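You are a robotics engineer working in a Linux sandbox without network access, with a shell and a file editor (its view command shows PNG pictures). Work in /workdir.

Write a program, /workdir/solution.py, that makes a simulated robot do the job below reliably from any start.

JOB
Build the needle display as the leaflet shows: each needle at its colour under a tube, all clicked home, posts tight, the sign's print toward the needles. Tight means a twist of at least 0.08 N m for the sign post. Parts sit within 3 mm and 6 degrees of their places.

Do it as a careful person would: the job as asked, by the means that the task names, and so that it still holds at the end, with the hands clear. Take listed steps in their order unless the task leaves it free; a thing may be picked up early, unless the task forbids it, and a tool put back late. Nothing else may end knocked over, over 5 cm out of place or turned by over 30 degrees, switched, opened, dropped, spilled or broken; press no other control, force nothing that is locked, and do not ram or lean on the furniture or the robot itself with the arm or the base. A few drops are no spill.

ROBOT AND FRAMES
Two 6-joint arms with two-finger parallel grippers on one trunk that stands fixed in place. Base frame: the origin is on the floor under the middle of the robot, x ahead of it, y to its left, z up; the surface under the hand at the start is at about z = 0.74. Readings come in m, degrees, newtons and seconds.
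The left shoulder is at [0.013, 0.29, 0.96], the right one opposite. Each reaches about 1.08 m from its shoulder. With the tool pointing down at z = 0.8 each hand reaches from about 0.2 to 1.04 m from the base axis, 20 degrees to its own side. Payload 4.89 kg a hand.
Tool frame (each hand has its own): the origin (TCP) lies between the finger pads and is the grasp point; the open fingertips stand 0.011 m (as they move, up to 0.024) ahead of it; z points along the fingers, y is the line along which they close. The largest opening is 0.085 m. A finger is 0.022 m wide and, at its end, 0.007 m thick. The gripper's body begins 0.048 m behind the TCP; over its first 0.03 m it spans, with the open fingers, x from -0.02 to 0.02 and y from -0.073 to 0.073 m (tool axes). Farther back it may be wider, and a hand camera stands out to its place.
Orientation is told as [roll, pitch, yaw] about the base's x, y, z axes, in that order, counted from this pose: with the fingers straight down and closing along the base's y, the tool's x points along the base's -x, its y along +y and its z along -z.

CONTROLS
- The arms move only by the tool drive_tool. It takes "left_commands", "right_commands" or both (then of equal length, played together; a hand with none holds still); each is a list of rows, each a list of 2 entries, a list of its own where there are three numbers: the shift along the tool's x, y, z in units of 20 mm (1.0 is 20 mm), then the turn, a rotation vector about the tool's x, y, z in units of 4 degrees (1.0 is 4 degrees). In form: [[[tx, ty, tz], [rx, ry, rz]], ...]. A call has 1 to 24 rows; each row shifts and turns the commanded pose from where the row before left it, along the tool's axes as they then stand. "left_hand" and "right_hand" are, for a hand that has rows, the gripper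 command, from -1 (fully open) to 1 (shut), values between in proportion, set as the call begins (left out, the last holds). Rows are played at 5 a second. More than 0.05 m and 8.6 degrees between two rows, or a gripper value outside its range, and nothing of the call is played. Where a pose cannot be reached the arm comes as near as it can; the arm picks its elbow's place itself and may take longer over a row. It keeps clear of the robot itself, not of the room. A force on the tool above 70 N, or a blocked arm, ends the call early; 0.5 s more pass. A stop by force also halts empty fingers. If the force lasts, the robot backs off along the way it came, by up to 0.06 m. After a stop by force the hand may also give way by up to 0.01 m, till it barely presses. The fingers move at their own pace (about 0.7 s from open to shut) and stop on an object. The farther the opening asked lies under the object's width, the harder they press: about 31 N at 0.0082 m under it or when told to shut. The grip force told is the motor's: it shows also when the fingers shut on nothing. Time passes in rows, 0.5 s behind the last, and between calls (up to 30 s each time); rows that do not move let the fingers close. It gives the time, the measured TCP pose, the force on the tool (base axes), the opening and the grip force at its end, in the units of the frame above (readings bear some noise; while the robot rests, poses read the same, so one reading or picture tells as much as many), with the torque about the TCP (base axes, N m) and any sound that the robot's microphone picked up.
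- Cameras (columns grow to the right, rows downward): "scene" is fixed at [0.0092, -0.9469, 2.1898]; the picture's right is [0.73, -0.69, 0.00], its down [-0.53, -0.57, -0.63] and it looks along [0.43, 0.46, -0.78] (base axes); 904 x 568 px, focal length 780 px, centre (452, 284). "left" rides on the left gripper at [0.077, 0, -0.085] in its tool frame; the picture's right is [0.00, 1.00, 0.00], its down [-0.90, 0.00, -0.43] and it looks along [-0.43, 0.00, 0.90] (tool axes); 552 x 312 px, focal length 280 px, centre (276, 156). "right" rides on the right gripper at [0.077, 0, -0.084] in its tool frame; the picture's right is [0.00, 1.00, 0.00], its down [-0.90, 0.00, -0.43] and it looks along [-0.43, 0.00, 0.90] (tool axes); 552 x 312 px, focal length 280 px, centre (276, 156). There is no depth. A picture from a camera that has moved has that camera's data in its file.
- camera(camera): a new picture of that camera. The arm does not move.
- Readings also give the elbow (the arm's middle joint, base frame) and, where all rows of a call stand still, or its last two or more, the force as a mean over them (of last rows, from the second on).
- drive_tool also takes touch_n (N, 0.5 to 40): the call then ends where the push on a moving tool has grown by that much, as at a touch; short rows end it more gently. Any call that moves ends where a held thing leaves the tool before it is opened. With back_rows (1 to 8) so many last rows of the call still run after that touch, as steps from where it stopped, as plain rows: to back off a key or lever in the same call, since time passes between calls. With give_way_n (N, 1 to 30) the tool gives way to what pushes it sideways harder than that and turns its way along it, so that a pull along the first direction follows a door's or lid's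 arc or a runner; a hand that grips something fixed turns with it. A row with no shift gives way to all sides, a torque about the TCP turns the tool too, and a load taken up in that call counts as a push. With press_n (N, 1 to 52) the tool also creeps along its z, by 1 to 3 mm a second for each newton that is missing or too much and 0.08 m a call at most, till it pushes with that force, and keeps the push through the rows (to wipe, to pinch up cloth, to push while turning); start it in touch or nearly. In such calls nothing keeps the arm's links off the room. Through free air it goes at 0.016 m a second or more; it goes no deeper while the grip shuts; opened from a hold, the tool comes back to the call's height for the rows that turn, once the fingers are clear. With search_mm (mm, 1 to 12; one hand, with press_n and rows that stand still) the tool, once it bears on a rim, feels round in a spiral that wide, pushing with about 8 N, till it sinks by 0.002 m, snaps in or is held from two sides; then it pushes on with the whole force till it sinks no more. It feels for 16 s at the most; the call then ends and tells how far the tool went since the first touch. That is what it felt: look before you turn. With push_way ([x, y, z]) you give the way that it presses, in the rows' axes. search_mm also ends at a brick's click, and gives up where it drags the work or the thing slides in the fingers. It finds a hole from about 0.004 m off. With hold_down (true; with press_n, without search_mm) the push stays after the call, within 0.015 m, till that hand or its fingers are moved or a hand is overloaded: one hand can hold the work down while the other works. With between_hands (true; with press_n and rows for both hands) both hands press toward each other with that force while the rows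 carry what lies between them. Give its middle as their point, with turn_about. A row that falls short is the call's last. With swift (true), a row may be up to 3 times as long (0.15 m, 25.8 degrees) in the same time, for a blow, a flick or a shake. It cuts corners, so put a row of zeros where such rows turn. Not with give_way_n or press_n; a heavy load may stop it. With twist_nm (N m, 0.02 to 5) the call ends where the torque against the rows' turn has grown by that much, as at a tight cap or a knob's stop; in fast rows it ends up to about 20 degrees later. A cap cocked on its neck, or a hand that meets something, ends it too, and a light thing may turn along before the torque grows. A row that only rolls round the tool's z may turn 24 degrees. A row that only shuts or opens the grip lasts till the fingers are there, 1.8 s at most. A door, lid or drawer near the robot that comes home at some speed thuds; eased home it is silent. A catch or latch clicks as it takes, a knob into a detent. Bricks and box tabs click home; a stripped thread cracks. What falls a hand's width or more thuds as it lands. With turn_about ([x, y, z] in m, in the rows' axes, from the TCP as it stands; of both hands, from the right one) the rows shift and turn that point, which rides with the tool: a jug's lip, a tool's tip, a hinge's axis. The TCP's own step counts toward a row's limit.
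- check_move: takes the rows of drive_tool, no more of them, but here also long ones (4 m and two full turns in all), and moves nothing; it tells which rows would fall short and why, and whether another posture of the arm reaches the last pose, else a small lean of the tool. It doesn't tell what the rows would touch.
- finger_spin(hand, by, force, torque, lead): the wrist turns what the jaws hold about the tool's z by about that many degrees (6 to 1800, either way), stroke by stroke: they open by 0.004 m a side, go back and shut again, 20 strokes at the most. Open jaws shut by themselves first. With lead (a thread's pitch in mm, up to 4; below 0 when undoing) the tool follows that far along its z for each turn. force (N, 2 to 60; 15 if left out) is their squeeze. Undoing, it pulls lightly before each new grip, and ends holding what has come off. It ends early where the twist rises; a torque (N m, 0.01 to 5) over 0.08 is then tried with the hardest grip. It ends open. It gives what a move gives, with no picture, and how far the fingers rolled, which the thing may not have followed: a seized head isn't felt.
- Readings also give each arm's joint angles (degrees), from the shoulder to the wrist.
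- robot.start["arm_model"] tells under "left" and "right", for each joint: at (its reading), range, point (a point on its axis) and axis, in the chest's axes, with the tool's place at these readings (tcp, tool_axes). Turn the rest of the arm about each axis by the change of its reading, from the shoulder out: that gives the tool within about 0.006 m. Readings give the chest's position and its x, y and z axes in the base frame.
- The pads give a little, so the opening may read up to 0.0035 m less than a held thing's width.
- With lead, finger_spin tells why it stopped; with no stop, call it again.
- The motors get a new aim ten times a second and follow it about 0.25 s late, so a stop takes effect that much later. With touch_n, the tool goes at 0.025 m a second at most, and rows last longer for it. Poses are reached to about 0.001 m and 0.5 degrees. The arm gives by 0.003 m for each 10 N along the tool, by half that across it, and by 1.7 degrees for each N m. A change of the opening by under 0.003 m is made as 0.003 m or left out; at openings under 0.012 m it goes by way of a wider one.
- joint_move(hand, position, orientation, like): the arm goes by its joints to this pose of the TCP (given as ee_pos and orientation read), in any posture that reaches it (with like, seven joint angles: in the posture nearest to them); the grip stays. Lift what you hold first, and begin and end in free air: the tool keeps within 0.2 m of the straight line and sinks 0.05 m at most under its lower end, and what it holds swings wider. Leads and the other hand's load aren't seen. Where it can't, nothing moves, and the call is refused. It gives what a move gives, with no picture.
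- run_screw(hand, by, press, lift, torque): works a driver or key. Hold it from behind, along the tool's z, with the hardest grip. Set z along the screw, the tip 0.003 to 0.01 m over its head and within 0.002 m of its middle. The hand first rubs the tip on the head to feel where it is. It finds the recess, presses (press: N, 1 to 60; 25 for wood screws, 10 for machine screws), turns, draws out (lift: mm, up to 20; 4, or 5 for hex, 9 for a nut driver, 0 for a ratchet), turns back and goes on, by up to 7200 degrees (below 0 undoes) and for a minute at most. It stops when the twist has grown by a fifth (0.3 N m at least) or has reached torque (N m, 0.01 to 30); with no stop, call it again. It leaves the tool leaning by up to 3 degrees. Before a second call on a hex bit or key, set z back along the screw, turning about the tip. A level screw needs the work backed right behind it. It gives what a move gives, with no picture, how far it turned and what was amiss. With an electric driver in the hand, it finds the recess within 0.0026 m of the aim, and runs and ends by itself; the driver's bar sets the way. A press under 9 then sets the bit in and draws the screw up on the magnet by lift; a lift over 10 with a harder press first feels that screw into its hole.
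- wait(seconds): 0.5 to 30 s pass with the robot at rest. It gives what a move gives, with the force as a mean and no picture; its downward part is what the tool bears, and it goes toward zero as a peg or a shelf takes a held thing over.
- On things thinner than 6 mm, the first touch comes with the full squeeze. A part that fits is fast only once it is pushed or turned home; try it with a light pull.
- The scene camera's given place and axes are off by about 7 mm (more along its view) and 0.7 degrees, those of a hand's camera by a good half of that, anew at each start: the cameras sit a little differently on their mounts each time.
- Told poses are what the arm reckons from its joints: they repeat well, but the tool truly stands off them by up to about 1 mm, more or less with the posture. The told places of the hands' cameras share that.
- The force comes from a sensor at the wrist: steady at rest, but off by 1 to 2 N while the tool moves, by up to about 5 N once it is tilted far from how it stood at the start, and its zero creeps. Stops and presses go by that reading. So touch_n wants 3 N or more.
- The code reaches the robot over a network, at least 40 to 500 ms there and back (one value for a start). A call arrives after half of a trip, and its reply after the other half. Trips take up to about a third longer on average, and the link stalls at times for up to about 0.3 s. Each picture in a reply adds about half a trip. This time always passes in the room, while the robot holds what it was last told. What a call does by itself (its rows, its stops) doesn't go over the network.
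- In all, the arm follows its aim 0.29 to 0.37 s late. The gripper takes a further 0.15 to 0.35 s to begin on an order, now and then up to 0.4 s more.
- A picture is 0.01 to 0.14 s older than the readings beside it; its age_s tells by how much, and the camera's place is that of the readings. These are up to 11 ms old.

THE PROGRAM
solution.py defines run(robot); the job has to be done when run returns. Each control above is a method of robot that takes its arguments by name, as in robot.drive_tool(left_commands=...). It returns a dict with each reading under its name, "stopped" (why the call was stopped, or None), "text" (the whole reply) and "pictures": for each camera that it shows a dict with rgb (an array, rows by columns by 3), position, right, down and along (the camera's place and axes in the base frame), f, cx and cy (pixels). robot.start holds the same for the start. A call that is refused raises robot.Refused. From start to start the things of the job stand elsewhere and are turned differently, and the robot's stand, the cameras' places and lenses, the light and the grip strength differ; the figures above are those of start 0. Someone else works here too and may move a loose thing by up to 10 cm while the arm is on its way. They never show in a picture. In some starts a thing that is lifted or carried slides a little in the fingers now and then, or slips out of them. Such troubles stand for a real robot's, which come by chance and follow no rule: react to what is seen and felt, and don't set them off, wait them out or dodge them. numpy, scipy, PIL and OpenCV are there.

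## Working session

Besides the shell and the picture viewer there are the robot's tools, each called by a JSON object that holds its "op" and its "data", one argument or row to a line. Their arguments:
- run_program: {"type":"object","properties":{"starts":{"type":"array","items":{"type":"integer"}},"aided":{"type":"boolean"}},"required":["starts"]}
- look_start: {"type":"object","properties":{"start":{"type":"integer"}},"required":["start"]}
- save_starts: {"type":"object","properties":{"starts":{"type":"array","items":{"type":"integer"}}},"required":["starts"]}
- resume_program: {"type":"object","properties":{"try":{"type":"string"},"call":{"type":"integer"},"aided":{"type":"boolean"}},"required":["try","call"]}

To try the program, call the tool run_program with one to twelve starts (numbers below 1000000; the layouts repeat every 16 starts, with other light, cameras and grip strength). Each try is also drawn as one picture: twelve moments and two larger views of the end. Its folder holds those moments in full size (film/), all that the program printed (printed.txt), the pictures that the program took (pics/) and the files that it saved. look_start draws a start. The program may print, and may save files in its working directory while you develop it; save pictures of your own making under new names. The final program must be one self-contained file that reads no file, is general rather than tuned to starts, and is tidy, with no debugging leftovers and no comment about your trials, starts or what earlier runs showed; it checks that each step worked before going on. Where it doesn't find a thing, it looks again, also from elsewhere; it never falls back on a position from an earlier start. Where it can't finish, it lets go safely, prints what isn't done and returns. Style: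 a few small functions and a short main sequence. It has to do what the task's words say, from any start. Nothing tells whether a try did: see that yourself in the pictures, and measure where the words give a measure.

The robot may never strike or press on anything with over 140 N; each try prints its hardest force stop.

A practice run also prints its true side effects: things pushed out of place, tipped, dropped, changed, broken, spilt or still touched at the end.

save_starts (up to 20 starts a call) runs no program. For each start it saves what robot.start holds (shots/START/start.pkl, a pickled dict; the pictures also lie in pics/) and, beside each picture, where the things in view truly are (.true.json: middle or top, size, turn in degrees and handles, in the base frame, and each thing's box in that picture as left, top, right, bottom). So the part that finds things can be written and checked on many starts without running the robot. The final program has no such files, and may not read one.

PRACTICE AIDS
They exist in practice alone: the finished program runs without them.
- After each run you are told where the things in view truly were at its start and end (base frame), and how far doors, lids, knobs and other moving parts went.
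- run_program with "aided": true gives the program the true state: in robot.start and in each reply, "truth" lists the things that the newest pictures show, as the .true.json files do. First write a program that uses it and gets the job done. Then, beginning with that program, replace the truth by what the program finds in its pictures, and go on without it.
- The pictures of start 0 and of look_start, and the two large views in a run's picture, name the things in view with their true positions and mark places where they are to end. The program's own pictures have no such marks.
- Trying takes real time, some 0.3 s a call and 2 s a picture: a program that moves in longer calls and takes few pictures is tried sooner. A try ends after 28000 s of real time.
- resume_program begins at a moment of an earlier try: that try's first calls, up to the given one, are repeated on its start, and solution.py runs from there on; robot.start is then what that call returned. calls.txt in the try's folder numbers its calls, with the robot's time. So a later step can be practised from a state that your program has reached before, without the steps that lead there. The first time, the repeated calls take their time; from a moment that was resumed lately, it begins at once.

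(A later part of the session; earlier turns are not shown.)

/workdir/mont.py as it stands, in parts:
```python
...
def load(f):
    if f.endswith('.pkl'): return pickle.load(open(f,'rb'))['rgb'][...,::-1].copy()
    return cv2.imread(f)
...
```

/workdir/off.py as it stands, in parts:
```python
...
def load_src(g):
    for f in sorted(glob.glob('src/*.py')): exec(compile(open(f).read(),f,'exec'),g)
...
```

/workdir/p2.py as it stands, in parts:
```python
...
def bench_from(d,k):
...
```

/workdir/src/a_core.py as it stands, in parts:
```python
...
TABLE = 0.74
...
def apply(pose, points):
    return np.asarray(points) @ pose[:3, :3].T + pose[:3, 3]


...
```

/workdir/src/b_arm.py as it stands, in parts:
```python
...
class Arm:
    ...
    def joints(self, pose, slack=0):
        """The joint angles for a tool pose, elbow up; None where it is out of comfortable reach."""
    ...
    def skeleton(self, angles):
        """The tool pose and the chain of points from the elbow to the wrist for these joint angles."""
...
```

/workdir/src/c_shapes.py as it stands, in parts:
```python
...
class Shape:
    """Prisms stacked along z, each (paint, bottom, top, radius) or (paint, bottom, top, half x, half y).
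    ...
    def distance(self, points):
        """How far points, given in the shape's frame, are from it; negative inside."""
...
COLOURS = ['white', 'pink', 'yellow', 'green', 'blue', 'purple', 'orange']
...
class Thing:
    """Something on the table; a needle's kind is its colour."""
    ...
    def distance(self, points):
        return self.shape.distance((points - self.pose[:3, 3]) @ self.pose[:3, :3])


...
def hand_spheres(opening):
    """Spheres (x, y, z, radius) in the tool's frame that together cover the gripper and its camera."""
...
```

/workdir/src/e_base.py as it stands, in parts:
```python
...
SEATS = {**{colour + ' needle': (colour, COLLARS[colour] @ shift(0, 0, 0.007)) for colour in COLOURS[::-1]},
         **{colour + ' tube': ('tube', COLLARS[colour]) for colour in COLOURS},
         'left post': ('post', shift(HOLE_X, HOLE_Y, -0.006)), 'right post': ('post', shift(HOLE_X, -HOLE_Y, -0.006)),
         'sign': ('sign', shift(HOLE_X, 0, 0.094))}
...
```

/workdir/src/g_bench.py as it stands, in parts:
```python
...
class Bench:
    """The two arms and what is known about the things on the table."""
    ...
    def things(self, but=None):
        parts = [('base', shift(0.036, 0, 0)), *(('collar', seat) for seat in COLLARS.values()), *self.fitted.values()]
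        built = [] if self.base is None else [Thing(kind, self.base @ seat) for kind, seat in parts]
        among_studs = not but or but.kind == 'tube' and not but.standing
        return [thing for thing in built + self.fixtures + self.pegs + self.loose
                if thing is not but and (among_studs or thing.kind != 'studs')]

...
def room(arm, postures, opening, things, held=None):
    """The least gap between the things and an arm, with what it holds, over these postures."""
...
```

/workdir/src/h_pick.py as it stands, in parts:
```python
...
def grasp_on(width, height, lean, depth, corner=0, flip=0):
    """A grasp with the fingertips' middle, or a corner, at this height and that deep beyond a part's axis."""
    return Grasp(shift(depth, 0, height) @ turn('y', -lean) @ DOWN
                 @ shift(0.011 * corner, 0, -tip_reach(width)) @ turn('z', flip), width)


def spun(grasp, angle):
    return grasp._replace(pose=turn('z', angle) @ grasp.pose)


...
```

```bash
cd /workdir && cat src/h_pick.py
```

```text
# ---------------------------------------------------------------- planning a move

ROOMY, TIGHT = 0.008, -0.002
WIDE, NARROW = 0.009, 0.006     # the play with which the fingers come down on a part, and leave it
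EASY_POSTURE = np.array([0, 30, 75, 105, 90, 0])

# How a part is handled: the height of the fingertips on it when it stands and when it lies, the height
# from which the hand comes straight down, and the heights and widths at which it can be held just to shift it.
Handling = collections.namedtuple('Handling', 'standing lying rise holds')
HANDLING = {'tube': Handling(0.053, 0.042, 0.075, [(0.033, 0.022), (0.012, 0.022), (0.054, 0.022)]),
            'post': Handling(0.08, 0.08, 0.055, [(0.057, 0.016), (0.025, 0.016), (0.09, 0.016)]),
            'sign': Handling(0.02, None, 0.035, []),
            **dict.fromkeys(COLOURS, Handling(0.008, 0.013, 0.06, [(0.013, 0.012), (0.006, 0.012), (0.046, 0.0028)]))}

# A grasp is the tool's pose in the part's frame; the goal is where the action is to leave the part.
Grasp = collections.namedtuple('Grasp', 'pose width')
Plan = collections.namedtuple('Plan', 'merit action arm part grasp goal')


def best(options):
    return max(options, key=lambda option: option[0], default=(-np.inf, None))


def grasp_on(width, height, lean, depth, corner=0, flip=0):
    """A grasp with the fingertips' middle, or a corner, at this height and that deep beyond a part's axis."""
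    return Grasp(shift(depth, 0, height) @ turn('y', -lean) @ DOWN
                 @ shift(0.011 * corner, 0, -tip_reach(width)) @ turn('z', flip), width)


def spun(grasp, angle):
    return grasp._replace(pose=turn('z', angle) @ grasp.pose)


def seating_grasps(part):
    """The grasps from which a part can go straight to its seat."""
    handling, radius = HANDLING[part.kind], part.shape.radius
    width = 2 * radius
    if part.kind == 'sign':
        return [spun(grasp_on(width, handling.standing, lean, 0.005, 0, flip), side) for side in (90, -90)
                for lean, flip in ((10, 0), (25, 0), (10, 180), (25, 180), (35, 180), (45, 180)) if part.standing]
    if part.standing:
        return [grasp_on(width, handling.standing, lean, 0.003) for lean in (15, 25, 35, 45)]
    return [grasp_on(width, handling.lying, lean, radius - 0.0024, 1) for lean in (45, 38, 52)]


def carrying_grasps(part):
    """The grasps from above by which a lying part can be laid down elsewhere, each with how insecure it is."""
    radius = HANDLING[part.kind].holds[0][1] / 2
    bites = [(radius - 0.003, 0), (0.004, 0), (0.0035, 20), (0.0035, -20), (0.0016, 10), (0.0016, -10)]
    for (height, width), (lean, corner), (depth, roll), flip in itertools.product(
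            HANDLING[part.kind].holds, ((90, 0), (90, 0.7), (90, -0.7), (65, 1), (115, -1)), bites, (0, 180)):
        yield spun(grasp_on(width, height, lean, depth, corner, flip), roll), (depth < 0.002) + (width < 0.005)
    if part.kind != 'post':
        length = part.shape.length
        for side, flip in itertools.product((0, 0.6, -0.6), (90, -90)):
            ends = grasp_on(length, length / 2, 90, min(0.005, radius - 0.0025))
            yield Grasp(ends.pose @ turn('z', flip) @ shift(0.011 * side, 0, 0), length), 2 * (part.kind != 'tube')


def access(arm, part_pose, kind, grasp, play, things):
    """How good a grasp is to come straight down to: the room on the way, less a little for an awkward posture."""
    pose, opening = part_pose @ grasp.pose, grasp.width + play
    angles = arm.joints(pose)
    gap = room(arm, [angles], opening, things)
    if gap < TIGHT:
        return -np.inf
    way = [arm.joints(raised(pose, z)) for z in np.linspace(0.006, HANDLING[kind].rise + 0.004, 5)]
    gap = min(ROOMY, gap + 0.006 * (gap > 0.0005), room(arm, way, opening, things))
    return gap - 6e-6 * np.abs(angles - EASY_POSTURE).sum() if gap > TIGHT else -np.inf


def direct_plans(bench, arm, parts, seat):
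    """The ways for an arm to take one of these parts straight to the seat."""
    seat, goals = bench.base @ seat, {}
    for part in parts:
        things = bench.things(part)
        for k, grasp in enumerate(seating_grasps(part)):
            merit, angle = best((access(arm, part.pose, part.kind, spun(grasp, angle), WIDE, things), angle)
                                for angle in (part.spins if part.standing else [0]))
            if merit == -np.inf:
                continue
            if (part.standing, k) not in goals:
                goals[part.standing, k] = best((access(arm, seat, part.kind, spun(grasp, end), NARROW, things), end)
                                               for end in part.spins)
            goal_merit, end = goals[part.standing, k]
            yield Plan(np.dot(sorted([merit, goal_merit]), [0.9, 0.1]), insert, arm, part, spun(grasp, angle),
                       inverse(bench.base) @ seat @ turn('z', end - angle))


def resting_places(bench, arm, kind, standing):
    """Poses on bare table in which a part has room all round, and can be taken from to its seat."""
    inland = ndimage.distance_transform_edt(ndimage.binary_closing(bench.bare, iterations=2)) * CELL
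    points, things, shape = GRID[::8, ::8][inland[::8, ::8] > 0.035], bench.things(), SHAPES[kind]
    cost = (np.linalg.norm(apply(arm.mirror, points) - [0.74, -0.25, TABLE], axis=1)
            - 12 * np.minimum(gap_to(things, points), 0.075))
    stance = np.eye(4) if standing else shift(-shape.length / 2, 0, shape.radius) @ turn('y', 90)
    parts = [Thing(kind, shift(x, y, TABLE) @ turn('z', yaw) @ stance)
             for x, y, _ in points[np.argsort(cost)[:12:4]] for yaw in range(0, 360, 30)]
    return [part.pose for part in parts if gap_to(things, apply(part.pose, shape.points)).min() > 0.008
            and access(arm, part.pose, kind, seating_grasps(part)[0], WIDE, things) > 0.005]


def detour_plans(bench, arm, parts, _):
    """The ways for an arm to lay one of these parts down where it is easier to take."""
    lying = [part for part in parts if not part.standing and part.kind != 'sign']
    ways = [(access(arm, part.pose, part.kind, grasp, WIDE, things) - 0.001 * risk
             - bench.doubt(part.pose @ grasp.pose), part, grasp)
            for part in lying for things in [bench.things(part)] for grasp, risk in carrying_grasps(part)]
    ways = sorted((way for way in ways if way[0] > -np.inf), key=lambda way: -way[0])[:6]
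    places = resting_places(bench, arm, lying[0].kind, False) if ways else []
    for merit, part, grasp in ways:
        goal_merit, goal = best((access(arm, pose, part.kind, grasp, NARROW, bench.things(part)), pose)
                                for pose in places)
        yield Plan(min(merit, goal_merit) - 0.003, lay_down, arm, part, grasp, goal)


def elbow_room(part, pose, things):
    """The gap that the fingers would find on both sides of a lying part at the best of its holds."""
    fingers = np.array([[[-0.002, side * (width / 2 + 0.011), height + z] for side in (1, -1) for z in (-0.01, 0.01)]
                        for height, width in HANDLING[part.kind].holds])
    return min(0.008, max(gap_to(things, apply(pose, points)).min() for points in fingers))


def drag_plans(bench, arm, parts, _):
    """The ways for the shut fingers to drag one of these parts clear of what it lies against."""
    for part in parts:
        things, holds = bench.things(part), HANDLING[part.kind].holds
        if part.standing or not holds:
            continue
        spine = np.linspace(0, part.shape.length, 12)[:, None] * UP
        now, snug = elbow_room(part, part.pose, things), gap_to(things, apply(part.pose, spine)).min()
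        pulls = [np.array([0, across, ahead]) for across in (0, 0.005, -0.005) for ahead in (0, 0.02, -0.02, 0.04, -0.04)]
        gain, pull = best((elbow_room(part, part.pose @ shift(pull), things) - now - 0.01 * np.linalg.norm(pull), pull)
                          for pull in pulls if all(gap_to(things, apply(part.pose, spine + t * pull)).min()
                                                   > min(snug, 0.006) - 0.0015 for t in (0.25, 0.5, 0.75, 1)))
        height, width = holds[0]
        for lean, corner, flip, side in itertools.product((90, 70, 110), (0,), (0, 90, 180, 270), (0, 0.007, -0.007)):
            if gain < 0.001 or lean != 90 and flip % 180 or side and not flip % 180:
                continue
            touch = grasp_on(0, height - 0.003, lean, -width / 2, np.sign(90 - lean), flip)
            touch = touch._replace(pose=shift(0, side, 0) @ touch.pose)
            merit = min(access(arm, part.pose @ shift(t * pull), part.kind, touch, 0, things) for t in (0, 1))
            yield Plan(min(merit - 0.002, 0.1 * merit - 0.002), drag, arm, part, touch, part.pose @ shift(pull))


def choose(bench, names):
    """The best next move towards filling one of these seats, and that seat's name."""
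    firsts = {SEATS[name][0]: name for name in names[::-1]}
    options = []
    for families in ((direct_plans, detour_plans), (drag_plans,)):
        for name in sorted(firsts.values(), key=names.index):
            kind, seat = SEATS[name]
            parts = [part for part in bench.loose if part.kind == kind]
            for arm, family in itertools.product(bench.arms_for(parts[0].anchor) if parts else [], families):
                options += [(plan.merit - bench.doubt(plan.part.pose @ plan.grasp.pose), plan, name)
                            for plan in family(bench, arm, parts, seat) if plan.merit > -np.inf]
                if best(options)[0] > 0.002:
                    return best(options)[1:]
    if not options:
        raise Trouble('no part for the %s is to be seen, or to be got at' % names[0])
    return best(options)[1:]
```

```bash
cd /workdir && cat src/i_job.py; cat exp/debug.py
```

```text
# ---------------------------------------------------------------- picking up and putting down

def feel_to(arm, pose, force=4):
    """Moves slowly until something is touched; gives the distance that was left."""
    for _ in range(2):
        if not arm.move(pose, 0.005, touch_n=force) or apart(arm.pose, pose)[0] < 0.014:
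            break
    return apart(arm.pose, pose)[0]


def find_base(bench, arm, seat):
    """Measures the base's place anew from the labels by a seat."""
    for distance, heading in ((0.2, 0), (0.3, 30), (0.36, -30)):
        point = apply(bench.base, [0.01, np.clip(seat[1, 3], -0.09, 0.09), 0])
        view = look_at(bench, arm, point, distance, heading, 10)
        labels = find_labels(view)
        if len(labels) > 3:
            bench.base = rough_base(view, labels)
            return
    raise Trouble('the base is not where it was')


def look_closely(bench, plan):
    """Fits the part's pose to a view from the side and to one from over the grasp; tells if the plan still holds."""
    arm, part, before, tool = plan.arm, plan.part, plan.part.pose, plan.part.pose @ plan.grasp.pose
    across = (tool if part.standing else part.pose)[:3, 1]
    heading = (np.degrees(np.arctan2(across[1], across[0])) + 90) % 180 - 90
    middle = apply(part.pose, part.shape.length / 2 * UP)
    views = [look_at(bench, arm, middle, 0.28 if part.kind == 'sign' else 0.2, heading, 20)]
    travel(bench, arm, raised(tool, HANDLING[part.kind].rise), plan.grasp.width + WIDE)
    views.append(arm.look())
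    (fit_sign if part.kind == 'sign' else fit_rod)(part, views)
    if part.score < 0.9 * LEAST_SCORE[part.kind]:
        raise Trouble('a part is not where it was')
    return near(before, part.pose, 0.006, 8)


def reach_down(bench, arm, tool, rise):
    """Lowers the fingers straight down to a pose, feeling for anything in their way."""
    bench.tried.append(tool)
    arm.settle(raised(tool, rise))
    if feel_to(arm, tool) > 0.003:
        raise Trouble('the fingers met something on their way down')


def pick_up(bench, plan):
    arm, part = plan.arm, plan.part
    tool, rise = part.pose @ plan.grasp.pose, HANDLING[part.kind].rise
    reach_down(bench, arm, tool, rise)
    held = Thing(part.kind, inverse(arm.pose) @ part.pose)
    held.pose[1, 3] = inverse(plan.grasp.pose)[1, 3]
    arm.grip(0)
    if abs(arm.opening - plan.grasp.width) > 0.004:
        raise Trouble('the fingers did not get hold of a part')
    arm.held = held
    bench.loose.remove(part)
    if part.kind in COLOURS and part.standing:
        bench.pegs.append(Thing('peg', part.pose))
    arm.drive([raised(tool, z) for z in (0.003, 0.008, 0.016, 0.03, rise)])


def let_go(arm):
    """Opens the fingers a little and leaves upwards."""
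    rise = HANDLING[arm.held.kind].rise
    arm.held = None
    arm.grip(arm.opening + NARROW)
    arm.move(raised(arm.pose, rise), 0.015)


def set_down(bench, arm, goal):
    tool, kind = goal @ inverse(arm.held.pose), arm.held.kind
    travel(bench, arm, raised(tool, HANDLING[kind].rise))
    arm.settle(raised(tool, HANDLING[kind].rise))
    feel_to(arm, raised(tool, -0.008), 3)
    bench.loose.append(Thing(kind, goal))
    let_go(arm)


def lay_down(bench, plan, _):
    pick_up(bench, plan)
    set_down(bench, plan.arm, plan.goal)


def put_aside(bench, arm):
    """Sets what an arm holds down on bare table, upright or lying as the grasp allows."""
    part, grasp = arm.held, Grasp(inverse(arm.held.pose), arm.opening)
    for standing in (True, False):
        for pose, angle in itertools.product(resting_places(bench, arm, part.kind, standing), part.spins):
            if access(arm, pose, part.kind, spun(grasp, angle), NARROW, bench.things()) > 0.003:
                return set_down(bench, arm, pose @ turn('z', angle))
    raise Trouble('there is no room to put a part down')


def drag(bench, plan, _):
    """Bears lightly on a lying part with the shut fingers and pulls it along."""
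    arm, part = plan.arm, plan.part
    tool, rise = part.pose @ plan.grasp.pose, HANDLING[part.kind].rise
    pull = (plan.goal - part.pose)[:3, 3]
    rolled = part.pose[:3, 1] * (pull @ part.pose[:3, 1])
    arm.grip(0)
    reach_down(bench, arm, raised(tool, 0.004), rise)
    arm.move(raised(tool, -0.006), 0.001, touch_n=3)
    pressed = raised(arm.pose, -0.002)
    arm.drive([pressed] + line(pressed, shift((pull + 0.8 * rolled) * [1, 1, 0]) @ pressed, 0.003))
    arm.move(raised(arm.pose, rise), 0.015)
    survey(bench, 0)


# ---------------------------------------------------------------- seating

def search(arm, force, width):
    """Bears the held part down lightly and feels round for the way in."""
    arm.drive([arm.pose] * 3, press_n=force, search_mm=width, push_way=list(arm.pose[:3, :3].T @ -UP))


def press(arm, force, _):
    arm.move(raised(arm.pose, -0.006 - YIELD * force), 0.0015, touch_n=force)


def push_home(arm, tool):
    """Lowers the held part into its seat, where the tool has this pose; tells if it got there."""
    clicks = arm.held.kind not in ('post', 'sign')
    arm.settle(raised(tool, HANDLING[arm.held.kind].rise))
    unloaded, arm.clicked = arm.force, False
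    feel_to(arm, raised(tool, -0.006))
    height = arm.pose[2, 3] - tool[2, 3]
    steps = [(press, 20, 0)] * int(height < 0.0035) + [(search, 20, 3), (press, 22, 0), (search, 24, 5), (press, 26, 0)]
    for step, force, width in steps if height < 0.024 else []:
        if arm.clicked if clicks else arm.pose[2, 3] - tool[2, 3] < 0.002:
            break
        step(arm, force if clicks else force / 2, width)
        arm.relax(unloaded)
    arm.relax(unloaded)
    return arm.clicked if clicks else arm.pose[2, 3] - tool[2, 3] < 0.0025


def insert(bench, plan, name):
    """Picks a part up and puts it into the seat of this name."""
    arm = plan.arm
    pick_up(bench, plan)
    for attempt in range(3):
        tool = bench.base @ plan.goal @ inverse(arm.held.pose)
        above = raised(tool, HANDLING[arm.held.kind].rise)
        travel(bench, arm, above)
        view = arm.look()
        if attempt or len(labels_in_place(view, label_candidates(view), bench.base, 0.005)) > 1:
            if push_home(arm, tool):
                bench.fitted[name] = SEATS[name]
                return let_go(arm)
            arm.move(above, 0.005)
        find_base(bench, arm, plan.goal)
    raise Trouble('the %s did not go into its seat' % name)


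def fill(bench, names):
    """Fills these seats, shifting parts first where they lie awkwardly."""
    for _ in range(5 * len(names) + 3):
        if not bench.lacking(names):
            return
        plan, name = choose(bench, bench.lacking(names))
        if plan.action is insert:
            find_base(bench, plan.arm, plan.goal)
        if look_closely(bench, plan):
            plan.action(bench, plan, name)
    raise Trouble('the parts do not stay where they are seen')


# ---------------------------------------------------------------- tightening

PITCH, TWIST, POST_WIDTH = 0.001, 0.15, 0.016


def stroke(post, lean, start, sweep):
    """The tool poses of one clockwise stroke on a post."""
    grasp = grasp_on(POST_WIDTH, 0.08, lean, 0.01 * np.sin(np.radians(lean)))
    return [post @ shift(0, 0, -PITCH * angle / 360) @ spun(grasp, start - angle).pose
            for angle in range(0, sweep + 1, 8)]


def best_stroke(bench, arm, post):
    """The most upright and longest stroke that the arm has reach and room for."""
    things = [thing for thing in bench.things() if not near(thing.pose, post, 0.001, 1)]
    for lean, sweep, start in itertools.product((0, 10, 20, 30), (192, 120), range(-180, 180, 15)):
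        way = stroke(post, lean, start, sweep)
        postures = [arm.joints(pose) for pose in way + [raised(way[0], HANDLING['post'].rise)]]
        if room(arm, postures, POST_WIDTH + WIDE, things) > 0.004 and np.abs(np.diff(postures[:-1], axis=0)).max() < 20:
            return way
    raise Trouble('there is no room to turn a post')


def tighten(bench, name):
    """Screws a post in, stroke by stroke, until it resists from the start of a stroke too."""
    seat, rise = SEATS[name][1], HANDLING['post'].rise
    arm = bench.arms_for(apply(bench.base, seat[:3, 3]))[0]
    find_base(bench, arm, seat)
    way, resisted = best_stroke(bench, arm, bench.base @ seat), False
    travel(bench, arm, raised(way[0], rise), POST_WIDTH + WIDE)
    reach_down(bench, arm, way[0], rise)
    for _ in range(24):
        arm.grip(0)
        if abs(arm.opening - POST_WIDTH) > 0.003:
            del bench.fitted[name]
            raise Trouble('the %s is not in its hole' % name)
        resisted, resisted_before = arm.drive(way[1:], twist_nm=TWIST), resisted
        reached = np.argmin([apart(arm.pose, pose)[1] for pose in way])
        drift = (arm.pose - way[reached])[:3, 3] * [0.5, 0.5, 0]
        way = [shift(drift) @ pose for pose in way]
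        arm.grip(POST_WIDTH + WIDE)
        if resisted and resisted_before and reached < 5:
            bench.tight.add(name)
            arm.move(raised(arm.pose, rise), 0.015)
            return
        arm.drive(way[reached:0:-2] + way[:1], swift=True)
    raise Trouble('the %s does not get tight' % name)


# ---------------------------------------------------------------- the job

STAGES = [list(SEATS)[:7], list(SEATS)[7:14], ['left post'], ['right post'], ['sign']]


def inspect(bench):
    """Looks the display over; a seat that turns out to be empty counts as not filled."""
    arm = max(bench.arms, key=lambda arm: arm.pose[0, 3])
    views = [look_at(bench, arm, apply(bench.base, [0.02, 0, 0.04]), 0.3, heading, 35) for heading in (-15, 15)]
    bench.base = best_base(views)
    shown = {name: Thing(kind, bench.base @ seat) for name, (kind, seat) in bench.fitted.items()
             if kind != 'post' and kind + ' tube' not in bench.fitted}
    for name, part in shown.items():
        if scores(part.shape, [part.pose], views, 0.002)[0] < 0.2 or name == 'sign' and print_share(part, -1, views) < 0.25:
            del bench.fitted[name]
    if bench.lacking(shown):
        raise Trouble('not in place: ' + ', '.join(bench.lacking(shown)))


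def build(bench):
    for names in STAGES:
        fill(bench, names)
        if names[0].endswith('post'):
            if names[0] not in bench.tight:
                tighten(bench, names[0])
        elif names != STAGES[0] or not bench.fitted.keys() & STAGES[1]:
            inspect(bench)


def free_hands(bench):
    """Leaves both hands empty and well above the table."""
    for arm in bench.arms:
        try:
            if not arm.held:
                arm.grip(arm.opening + NARROW)
            arm.move(raised(arm.pose, max(0, TABLE + 0.16 - arm.pose[2, 3])), 0.015)
            if arm.held:
                put_aside(bench, arm)
        except (Trouble, arm.robot.Refused) as trouble:
            print('While freeing the %s hand: %s.' % (arm.side, trouble))


def run(robot):
    bench, setbacks, most = Bench(robot), 0, 0
    while setbacks < 5:
        try:
            survey(bench, (0, 0, 35, -35)[setbacks % 4])
            build(bench)
            break
        except (Trouble, robot.Refused) as trouble:
            print('Looking round again, as %s.' % trouble)
            free_hands(bench)
            setbacks, most = 1 if len(bench.fitted) > most else setbacks + 1, max(most, len(bench.fitted))
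    for arm in bench.arms:
        park(bench, arm)
    print('Not done:', bench.lacking())


# ======== DEBUG (not in the final file)
import pickle, time, re
LOG=open('log.txt','w'); SHOTS=[]; STATE={'n':0}
def say(*a): print(*a,file=LOG,flush=True)
def r_(v,k=1000,d=1): return str(np.round(np.asarray(v,float)*k,d).tolist()).replace(' ','')
_drive=Arm.drive
def drive(self,poses,opening=None,**o):
    STATE['n']+=(len(poses)+23)//24
    try: return _drive(self,poses,opening,**o)
    finally:
        r=self.reply; extra=[l for l in r['text'].split('\n') if not l.startswith(('left','right','chest','t:','stopped'))]
        st=(r['stopped'] or '').split(';')[0].replace('stopped in ','').replace('the force on the tool changed by as much as was asked','TOUCH').replace('it sank and bears again, or is held from two sides','SANK')
        if o and 'swift' not in o or st or extra or opening is not None and len(poses)==1:
            say('   #%d'%STATE['n'],self.side[0],'t%.0f'%r['t'],{k:v for k,v in o.items() if k!='push_way'} or ('grip',opening),'off',r_(self.pose[:3,3]-poses[-1][:3,3]),'%.1fdeg'%apart(self.pose,poses[-1])[1],'F',r_(self.force,1),'T',r_(self.torque,1,2),'gap %.1f'%(self.opening*1000),re.sub(r' \(\w+ hand\)','',st),*[e.replace('tool went since the first touch','went') for e in extra])
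Arm.drive=drive
_look=Arm.look
def look(self):
    STATE['n']+=1; v=_look(self); p=self.shot['pictures'][self.side]; STATE['truth']=self.shot.get('truth') or []
    SHOTS.append(dict(n=STATE['n'],side=self.side,picture={k:p[k] for k in ('rgb','position','right','down','along','f','cx','cy')},pose=self.pose,opening=self.opening,truth=STATE['truth'],err=self.camera_error,grey=self.grey,held=self.held and (self.held.kind,self.held.pose),things=[(t.kind,t.pose,t.shape.pieces) for t in STATE['bench'].things()]))
    return v
Arm.look=look
def vs_truth(kind,pose):
    c=apply(pose,SHAPES[kind].length/2*UP); T=[t for t in STATE.get('truth',[]) if {'post':'sign post','sign':'header'}.get(kind,kind) in t['name']]
    if not T: return ''
    t=min(T,key=lambda t:np.linalg.norm(c-t['centre']))
    return 'err %s tilt %.0f/%s'%(r_(c-t['centre']),np.degrees(np.arccos(np.clip(pose[2,2],-1,1))),t['tilt']) if np.linalg.norm(c-t['centre'])<.03 else '(no truth)'
def wrap(name,before=None,after=None):
    f=globals()[name]
    def g(*a,**k):
        m=before and before(*a,**k)
        try: r=f(*a,**k)
        except Trouble as e: say('  !! #%d'%STATE['n'],name,e); raise
        if after: after(r,m,*a,**k)
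        return r
    globals()[name]=g
_init=Bench.__init__
def init(self,robot): _init(self,robot); STATE['bench']=self
Bench.__init__=init
wrap('survey',after=lambda r,m,b,*a:say('#%d survey'%STATE['n'],' '.join('%s%.0f'%(t.kind[:2],100*t.score) for t in b.loose),r_(b.base[:2,3])))
wrap('choose',after=lambda p,m,b,kind,seat:say('#%d'%STATE['n'],kind,'y=%.0f'%(1000*seat[1,3]),p.arm.side,'seat' if p.seats else 'DETOUR','from',r_(p.part.anchor,d=0),'stand' if p.part.standing else 'lie','lean %.0f w %.0f merit %.1f'%(np.degrees(np.arccos(-p.grasp.pose[2,2])),1000*p.grasp.width,1000*p.merit)))
wrap('look_closely',lambda b,p:p.part.pose,lambda r,m,b,p:say('  close %.2f'%p.part.score,'moved',r_(p.part.pose[:3,3]-m[:3,3]),'%.1fdeg'%apart(m,p.part.pose)[1],vs_truth(p.part.kind,p.part.pose)))
wrap('find_base',lambda b,a,s:b.base,lambda r,m,b,a,s:say('  base moved',r_((inverse(m)@b.base)[:2,3]),'yaw %.2f'%np.degrees(np.arctan2(b.base[1,0],b.base[0,0])),a.held and 'held '+vs_truth(a.held.kind,a.pose@a.held.pose)))
wrap('push_home',after=lambda r,m,a,tool:say('  home' if r else '  !! NOT HOME',r_(a.pose[:3,3]-tool[:3,3])))
wrap('best_stroke',after=lambda w,m,*a:say('  stroke lean %.0f rows %d'%(np.degrees(np.arccos(-w[0][2,2])),len(w))))
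for _n in ('pick_up','lay_down','travel','tighten','look_at','insert','put_aside','inspect','bring'): wrap(_n)
_run=run
def run(robot):
    t0=time.time()
    try: _run(robot)
    except Trouble as e: print('TROUBLE',e)
    finally:
        pickle.dump(SHOTS,open('shots.pkl','wb')); print('cpu %.0f'%time.process_time())
```

```bash
cd /workdir && cat off.py f1.py f2.py p2.py brief.py par.sh build.sh; ls runs ns
```

```text
"""offline helpers"""
import pickle,json,glob,types,numpy as np,cv2
def raw_views(s,side):
    """all pictures of this arm in order: list of dict(rgb,position,...)"""
    out=[]
    for f in sorted(glob.glob(f'sv/{s}/pics/*_{side}.json'))[1:]:
        j=json.load(open(f)); j['rgb']=cv2.imread(f[:-5]+'.png')[...,::-1].copy(); out.append(j)
    return out
def truth(s): return pickle.load(open(f'sv/{s}/cal.pkl','rb'))['truth']
def all_truth(s):
    T=list(truth(s))
    for f in sorted(glob.glob(f'sv/{s}/[nt]*.pkl')):
        for t in pickle.load(open(f,'rb'))['truth'] or []:
            if not any(t['name']==u['name'] and np.linalg.norm(np.subtract(t['centre'],u['centre']))<.004 for u in T): T.append(t)
    return T
def load_src(g):
    for f in sorted(glob.glob('src/*.py')): exec(compile(open(f).read(),f,'exec'),g)
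def fake_arm(g,side,err=None): return types.SimpleNamespace(side=side,grey=None,opening=.085,camera_error=np.zeros(6) if err is None else err,pose=None)
def mkview(g,p,arm):
    T=np.eye(4); T[:3,:3]=np.stack([p['right'],p['down'],p['along']],1); T[:3,3]=p['position']
    C=np.eye(4); C[:3,:3]=np.array([[0,1,0],[-.9014,0,-.4329],[-.4329,0,.9014]]).T; C[:3,3]=[.077,0,-.085]
    arm.pose=T@np.linalg.inv(C); return g['View'](p,arm)
def views_of(g,s,side):
    err,base=pickle.load(open('sv/cal.pkl','rb'))[s,side]; arm=fake_arm(g,side,err)
    return [mkview(g,p,arm) for p in raw_views(s,side)],base
def draw(g,v,things,scale=2):
    im=cv2.resize(np.clip(v.rgb*170,0,255).astype(np.uint8)[...,::-1],None,fx=scale,fy=scale,interpolation=cv2.INTER_CUBIC)
    for t in things:
        e=g['apply'](np.linalg.inv(t.pose),v.eye)
        for paint,(p,st,a,b) in t.shape.rims:
            m=((p-e)*a).sum(1)*((p-e)*b).sum(1)<0
            for q,d in zip(p[m],st[m]):
                u=(v.pixels(g['apply'](t.pose,[q-d*.25,q+d*.25]))+.5)*scale-.5
                if np.abs(u).max()<4000: cv2.line(im,tuple(np.int32(u[0]*8)),tuple(np.int32(u[1]*8)),(0,255,0),1,cv2.LINE_AA,3)
    return im
def sheet(out,ims,cols):
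    while len(ims)%cols: ims.append(np.zeros_like(ims[0]))
    cv2.imwrite(out,np.vstack([np.hstack(ims[i:i+cols]) for i in range(0,len(ims),cols)]))
def survey_views(g,s):
    d=pickle.load(open(f'ns/{s}/survey.pkl','rb')); arms={k:fake_arm(g,k,e) for k,e in d['err'].items()}; V=[]
    for e in d['log'][:d['n']]:
        a=arms[e['side']]; a.pose=e['pose']; a.opening=e['opening']; V.append(g['View'](e['picture'],a))
    T=list(d['truth'])
    for e in d['log']:
        for t in e['truth'] or []:
            if not any(t['name']==u['name'] and np.linalg.norm(np.subtract(t['centre'],u['centre']))<.004 for u in T): T.append(t)
    return V,T
def shot_view(g,e):
    a=fake_arm(g,e['side'],e['err']); a.pose=e['pose']; a.opening=e['opening']; a.grey=e['grey']; v=g['View'](e['picture'],a)
    v.things=[g['Thing'](k,p,g['Shape'](*pc) if k in('board','studs') else None) for k,p,pc in e['things']]
    v.held=e['held'] and g['Thing'](e['held'][0],e['pose']@e['held'][1]); v.e=e; return v
def run_surveys(g,d):
    """[(n, views, truth, fitted kinds)] for each finished survey of a run"""
    import re
    S=pickle.load(open(d+'/shots.pkl','rb')); out=[]
    for n in [int(m[1]) for m in re.finditer(r'^#(\d+) survey',open(d+'/log.txt').read(),re.M)]:
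        E=[e for e in S if e['n']<=n][-18 if out else -24:]
        for e in E: e['err']=[f['err'] for f in S if f['side']==e['side']][-1]
        T=[]
        for e in E:
            for t in e['truth']:
                if not any(t['name']==u['name'] and np.linalg.norm(np.subtract(t['centre'],u['centre']))<.004 for u in T): T.append(t)
        after=([e for e in S if e['n']>n] or [E[-1]])[0]
        out.append((n,E,T,after))
    return out
from off import *
G=globals(); load_src(G)
import time,sys,os
exec(os.environ.get('X',''))
for s in map(int,sys.argv[1:]):
    V,T=survey_views(G,s); plan=from_above(V); t0=time.time()
    class Rb: start=pickle.load(open(f'shots/{s%16}/start.pkl','rb'))
    b=Bench(Rb); b.base=best_base(V); b.fixtures=[find_leaflet(plan)]+find_boards(plan); b.loose=find_sign(plan,V)
    p=[t for t in T if 'sign post' in t['name']]
    if len(p)<2:
        a=np.radians(p[0]['yaw']); c=np.array(p[0]['centre']); T+=[dict(name='sign post',centre=c+k*.06*np.array([np.cos(a),np.sin(a),0])) for k in (1,-1)]
    o=[]
    for k,n in [('tube',7),('post',2)]+[(c,1) for c in COLOURS[::-1]]:
        F=find_rods(V,k,n,b.things()); b.loose+=F[:n]; w=k[:2]+':'
        for i,r in enumerate(F):
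            c=apply(r.pose,[0,0,r.shape.length/2]); d=min((c-t['centre'] for t in T if (k if k!='post' else 'sign post') in t['name']),key=np.linalg.norm)*1000; e=np.linalg.norm(d)
            w+=('|' if i==n else ' ')+'%.0f'%(100*r.score)+('s' if r.standing and k=='tube' else '')+('' if i>=n and e>8 else '(BAD)' if e>8 else '(%.0f)'%e if e>2.5 else '')
        o.append(w+('MISS' if len(F)<n else ''))
    print(s,'%.0fs'%(time.time()-t0),' '.join(o).replace(': ',':'),flush=True)
    pickle.dump(([(t.kind,t.pose,t.shape.pieces) for t in b.fixtures+b.loose],b.base,(np.abs(plan) < [0.08, 0.08, 0.35]).all(-1)),open(f'view/w{s}.pkl','wb'))
"""needle finder on the surveys after drops"""
from off import *
G=globals(); load_src(G)
import sys,time
for arg in sys.argv[1:]:
    d,kinds,lim=arg.split(':')
    for n,E,T,after in run_surveys(G,'runs/'+d)[eval('slice(%s)'%lim)]:
        V=[shot_view(G,e) for e in E]; others=[t for t in shot_view(G,after).things if t.kind not in kinds.split(',')]
        o=[]
        for kind in kinds.split(','):
            t0=time.time(); F=find_rods(V,kind,3,others) if 0 else find_rods(V,kind,1,others); tr=[t for t in T if kind in t['name']]
            o.append(kind[:2]+' '+' '.join('%.2f %s'%(r.score,np.round(1000*(apply(r.pose,.027*UP)-tr[0]['centre'])).astype(int).tolist() if tr else '?') for r in F)+' (%.0fs)'%(time.time()-t0))
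        print(d,n,*o,flush=True)
"""finder + planner on a recorded survey"""
from off import *
G=globals(); load_src(G)
import sys,time,re
np.set_printoptions(precision=3,suppress=True,linewidth=150)
def bench_from(d,k):
    n,E,T,after=run_surveys(G,'runs/'+d)[k]; s=int(d.split('start')[1])
    class Rb: start=pickle.load(open(f'shots/{s%16}/start.pkl','rb'))
    b=Bench(Rb); V=[shot_view(G,e) for e in E]; old=shot_view(G,after).things
    for name,(kind,seat) in SEATS.items():
        if any(t.kind==kind and near(t.pose,old[0].pose@shift(-.036,0,0)@seat,1e-6,1e-3) for t in old): b.fitted[name]=kind,seat
    b.pegs=[t for t in old if t.kind=='peg']
    for a in b.arms: a.camera_error=np.ones(6)
    G['sweep']=lambda b,a,h:[v for v in V if v.e['side']==a.side]
    survey(b,0); return b,V,T
def show(p,name):
    return '%s %s %s m%.1f w%.0f tilt%.0f'%(name,p.action.__name__,p.arm.side[0],1000*p.merit,1000*p.grasp.width,np.degrees(np.arccos(-(p.part.pose@p.grasp.pose)[2,2])))
def play(b,stages):
    for names in stages:
        for _ in range(20):
            if not b.lacking(names): break
            t0=time.time()
            try: p,name=choose(b,b.lacking(names))
            except Trouble as e: print('   !!',e); return
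            print('  ',show(p,name),'%.0fs'%(time.time()-t0),flush=True)
            if p.action is insert: b.loose.remove(p.part); b.fitted[name]=SEATS[name]
            else: p.part.pose=p.goal
if __name__=='__main__':
  for arg in sys.argv[1:]:
    d,k,st=arg.split(':'); t0=time.time(); b,V,T=bench_from(d,int(k))
    print(d,k,'%.0fs'%(time.time()-t0),' '.join('%s%.0f'%(t.kind[:2],100*t.score) for t in b.loose),[(t.kind,t.anchor) for t in b.loose if not t.standing and t.kind!='tube'])
    play(b,[STAGES[int(c)] for c in st])
import sys,re
for d in sys.argv[1:]:
    print('==',d); out=[]; last=''
    for l in open(d+'/log.txt'):
        l=l.rstrip()
        m=re.match(r'#(\d+) (\w+) y=(\S+) (\w+) (\w+) from (\S+) (\w+) lean (\d+) w (\d+) merit (\S+)',l)
        if m: out.append('\n#%s %s %s%s%s m%s'%(m[1],m[2][:4],m[4][0].upper(),'~' if m[5]!='seat' else '|' if m[7]=='stand' else '_',m[8],m[10])); continue
        m=re.search(r'close (\S+) .*?(err (\S+)|no truth)',l)
        if m: out.append('c%s%s'%(m[1][1:],m[3] or '')); continue
        m=re.match(r"\s+#(\d+) \w t\d+ (\{.*?\}) off \[(\S+),(\S+),(\S+)\] (\S+)deg F \[(\S+),(\S+),(\S+)\].*gap (\S+)(.*)",l)
        if m:
            o=eval(m[2]); t=m[11]; c='*' if 'snap' in t else ''
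            if 'search_mm' in o: out.append('S%s%s%s'%('' if 'SANK' in t else '?',m[5],c))
            elif 'twist_nm' in o: out.append('T%s'%(re.search(r'row (\d+)',t)[1] if 'row' in t else '.'))
            elif o.get('touch_n')==15: pass
            elif o.get('touch_n',0)>15: out.append('P%s%s'%('' if 'TOUCH' in t else '?',c))
            elif 'TOUCH' in t: out.append('t%s%s'%(m[5],c))
            continue
        m=re.search(r'home (\S+)',l)
        if m: out.append('H'+m[1]); continue
        if '!!' in l:
            w=l.split(None,3)[-1]
            if w!=last: out.append('\n'+l.strip())
            last=w; continue
        if 'survey' in l: out.append('\n'+l); last=''
        if 'stroke' in l: out.append(l.strip())
    print(' '.join(out))
#!/bin/bash
(python3 $1 0 17 18 20 24 25 > /tmp/a.txt 2>&1 &  python3 $1 26 27 29 30 31 > /tmp/b.txt 2>&1; wait); cat /tmp/a.txt /tmp/b.txt
#!/bin/bash
# usage: ./build.sh [experiment.py]
cd /workdir; cat src/*.py $1 > solution.py; python3 -c "import ast;ast.parse(open('solution.py').read())" && wc -l solution.py
ns:
0
17
18
20
24
25
26
27
29
30
31

runs:
002_start0
003_start0
004_start0
005_start0
006_start0
007_start13
008_start13
009_start13
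010_start0
010_start1
010_start2
010_start3
010_start4
010_start5
010_start6
010_start7
011_start10
011_start11
011_start12
011_start13
011_start14
011_start15
011_start8
011_start9
012_start0
013_start17
013_start18
013_start20
013_start24
013_start25
013_start26
013_start27
013_start29
013_start30
013_start31
014_start31
015_start32
015_start34
015_start37
015_start40
015_start41
015_start45
```

View /workdir/start0/pics/000_scene.png

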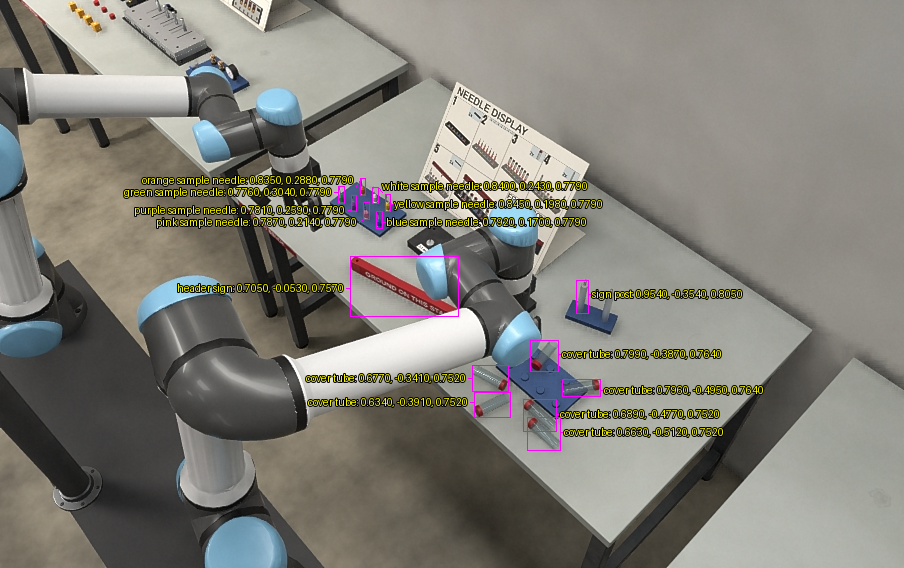

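```bash
cd /workdir && export OMP_NUM_THREADS=1 && cat > p3.py <<'EOF'
from p2 import *
import p2
b,V,T=bench_from('015_start34',1)
print([(t.kind,t.anchor,t.standing,round(t.score,2)) for t in b.loose if t.kind in COLOURS], list(b.fitted))
pickle.dump(([(t.kind,t.pose,t.shape.pieces) for t in b.fixtures],[(t.kind,t.pose) for t in b.loose],[(t.kind,t.pose) for t in b.pegs],b.base,b.bare,b.fitted),open('view/b34.pkl','wb'))
part=[t for t in b.loose if t.kind in COLOURS and not t.standing][0]
for c in COLOURS:
    if c!=part.kind: b.fitted[c+' needle']=SEATS[c+' needle']
b.loose=[t for t in b.loose if t is part or t.kind not in COLOURS]
seat=b.base@SEATS[part.kind+' needle'][1]
for arm in b.arms:
  for lean,flip in ((38,0),(45,0),(52,0),(55,180),(60,180),(65,180),(70,180)):
    g=grasp_on(.012,.013,lean,.0036,1,flip)
    print(arm.side,lean,flip,[(a,round(1000*room(arm,[arm.joints(seat@spun(g,a).pose)],.018,b.things(part)))) for a in range(0,360,15) if arm.joints(seat@spun(g,a).pose) is not None])
EOF
python3 p3.py
```

```text
[('blue', array([0.908, 0.287, 0.746]), np.False_, np.float64(0.48)), ('green', array([0.829, 0.446, 0.763]), np.True_, np.float64(0.52)), ('yellow', array([0.92 , 0.359, 0.763]), np.True_, np.float64(0.65)), ('pink', array([0.86 , 0.362, 0.763]), np.True_, np.float64(0.53)), ('white', array([0.904, 0.402, 0.763]), np.True_, np.float64(0.58))] ['orange needle', 'purple needle']
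left 38 0 [(0, -57), (15, -62), (30, -78), (45, -75), (255, 2), (270, -24), (285, -37), (300, -53), (315, -60), (330, -78), (345, -62)]
left 45 0 [(0, -61), (15, -62), (30, -67), (45, -78), (255, -4), (270, -8), (285, -18), (300, -35), (315, -69), (330, -66), (345, -62)]
left 52 0 [(0, -51), (15, -57), (30, -67), (45, -78), (255, -15), (270, -14), (285, -15), (300, -20), (315, -64), (330, -57), (345, -57)]
left 55 180 [(0, -51), (15, -56), (30, -69), (45, -77), (255, -19), (270, -23), (285, -19), (300, -14), (315, -58)]
left 60 180 [(0, -54), (15, -61), (30, -73), (45, -78), (255, -21), (270, -26), (285, -21), (300, -11), (315, -50)]
left 65 180 [(15, -68), (30, -81), (45, -78), (255, -19), (270, -38), (285, -19), (300, -11)]
left 70 180 [(15, -77), (30, -72), (45, -77), (285, -16), (300, -21)]
right 38 0 [(0, -57), (15, -62), (30, -78), (45, -72), (60, -68), (75, -68), (90, -37), (105, -19), (315, -73), (330, -78), (345, -62)]
right 45 0 [(0, -61), (15, -62), (30, -66), (45, -69), (60, -70), (75, -64), (90, -30), (105, -4), (315, -76), (330, -69), (345, -62)]
right 52 0 [(0, -51), (15, -57), (30, -59), (45, -75), (60, -77), (75, -57), (90, -23), (105, -15), (315, -77), (330, -69), (345, -57)]
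right 55 180 [(0, -51), (45, -77), (60, -80), (75, -53), (90, -19), (105, -19), (315, -76), (330, -70), (345, -58)]
right 60 180 [(0, -55), (45, -78), (60, -75), (75, -45), (90, -25), (105, -21), (315, -73), (330, -75), (345, -63)]
right 65 180 [(60, -65), (75, -35), (90, -22), (105, -40), (315, -69), (330, -82), (345, -70)]
right 70 180 [(60, -51), (75, -21), (315, -61), (330, -71), (345, -79)]
```

```bash
cd /workdir && export OMP_NUM_THREADS=1 && cat > wb.py <<'EOF'
from off import *
G=globals(); load_src(G)
import sys,time
np.set_printoptions(precision=3,suppress=True,linewidth=170)
def load_bench(f,s):
    class Rb: start=pickle.load(open(f'shots/{s%16}/start.pkl','rb'))
    b=Bench(Rb); F,L,P,b.base,b.bare,b.fitted=pickle.load(open(f,'rb'))
    b.fixtures=[Thing(k,p,Shape(*pc) if k in('board','studs') else None) for k,p,pc in F]; b.loose=[Thing(*t) for t in L]; b.pegs=[Thing(*t) for t in P]
    return b
def why(arm,pose,opening,things):
    a=arm.joints(pose)
    if a is None: return 'unreach'
    tool,links=arm.skeleton(a); hand=hand_spheres(opening); links=np.vstack([np.linspace(*links[:2],6),links[2:]])
    S=np.concatenate([np.c_[apply(tool,hand[:,:3]),hand[:,3]],np.c_[links,np.full(len(links),.062)]])
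    o=[((t.distance(S[:,:3])-S[:,3]).min(),t.kind,(t.distance(S[:,:3])-S[:,3]).argmin()) for t in things]+[((S[:,2]-TABLE-S[:,3]).min(),'table',(S[:,2]-S[:,3]).argmin())]
    return ' '.join('%s %.0f %s'%(k,1000*d,hand[i].round(3).tolist() if i<len(hand) else 'link%d'%(i-len(hand))) for d,k,i in sorted(o)[:3])
EOF
cat > p3.py <<'EOF'
from wb import *
b=load_bench('view/b34.pkl',34)
print(b.base[:3,3],[(t.kind,t.pose[:3,3]) for t in b.fixtures+b.loose if t.kind in('sign','leaflet')])
part=[t for t in b.loose if t.kind in COLOURS and not t.standing][0]
for c in COLOURS:
    if c!=part.kind: b.fitted[c+' needle']=SEATS[c+' needle']
b.loose=[t for t in b.loose if t is part or t.kind not in COLOURS]
seat=b.base@SEATS[part.kind+' needle'][1]
for lean,flip in ((30,0),(38,0),(45,0),(52,0),(55,180),(60,180)):
    g=grasp_on(.012,.013,lean,.0036,1,flip)
    for a in (0,): print(lean,flip,a,why(b.arms[0],seat@spun(g,a).pose,.018,b.things(part)))
EOF
python3 p3.py
```

```text
[0.863 0.05  0.765] [('leaflet', array([ 0.662, -0.055,  0.734])), ('sign', array([0.709, 0.022, 0.74 ]))]
30 0 0 leaflet -74 link7 collar 7 [0.004, -0.009, 0.023, 0.0] base 9 [0.011, 0.009, 0.023, 0.0]
38 0 0 leaflet -57 link7 collar 5 [0.004, -0.009, 0.023, 0.0] base 7 [0.011, 0.009, 0.023, 0.0]
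45 0 0 leaflet -61 [0.0, 0.0, -0.2, 0.044] collar 3 [0.004, 0.009, 0.023, 0.0] base 5 [0.011, 0.009, 0.023, 0.0]
52 0 0 leaflet -51 [0.0, 0.0, -0.2, 0.044] sign -4 [0.081, 0.0, -0.1, 0.024] collar 2 [0.004, -0.009, 0.023, 0.0]
55 180 0 leaflet -51 [0.0, 0.0, -0.17, 0.044] collar 1 [-0.004, 0.009, 0.023, 0.0] base 2 [-0.011, 0.009, 0.023, 0.0]
60 180 0 leaflet -54 [0.0, 0.0, -0.17, 0.044] sign -12 link5 collar 0 [-0.004, 0.009, 0.023, 0.0]
```

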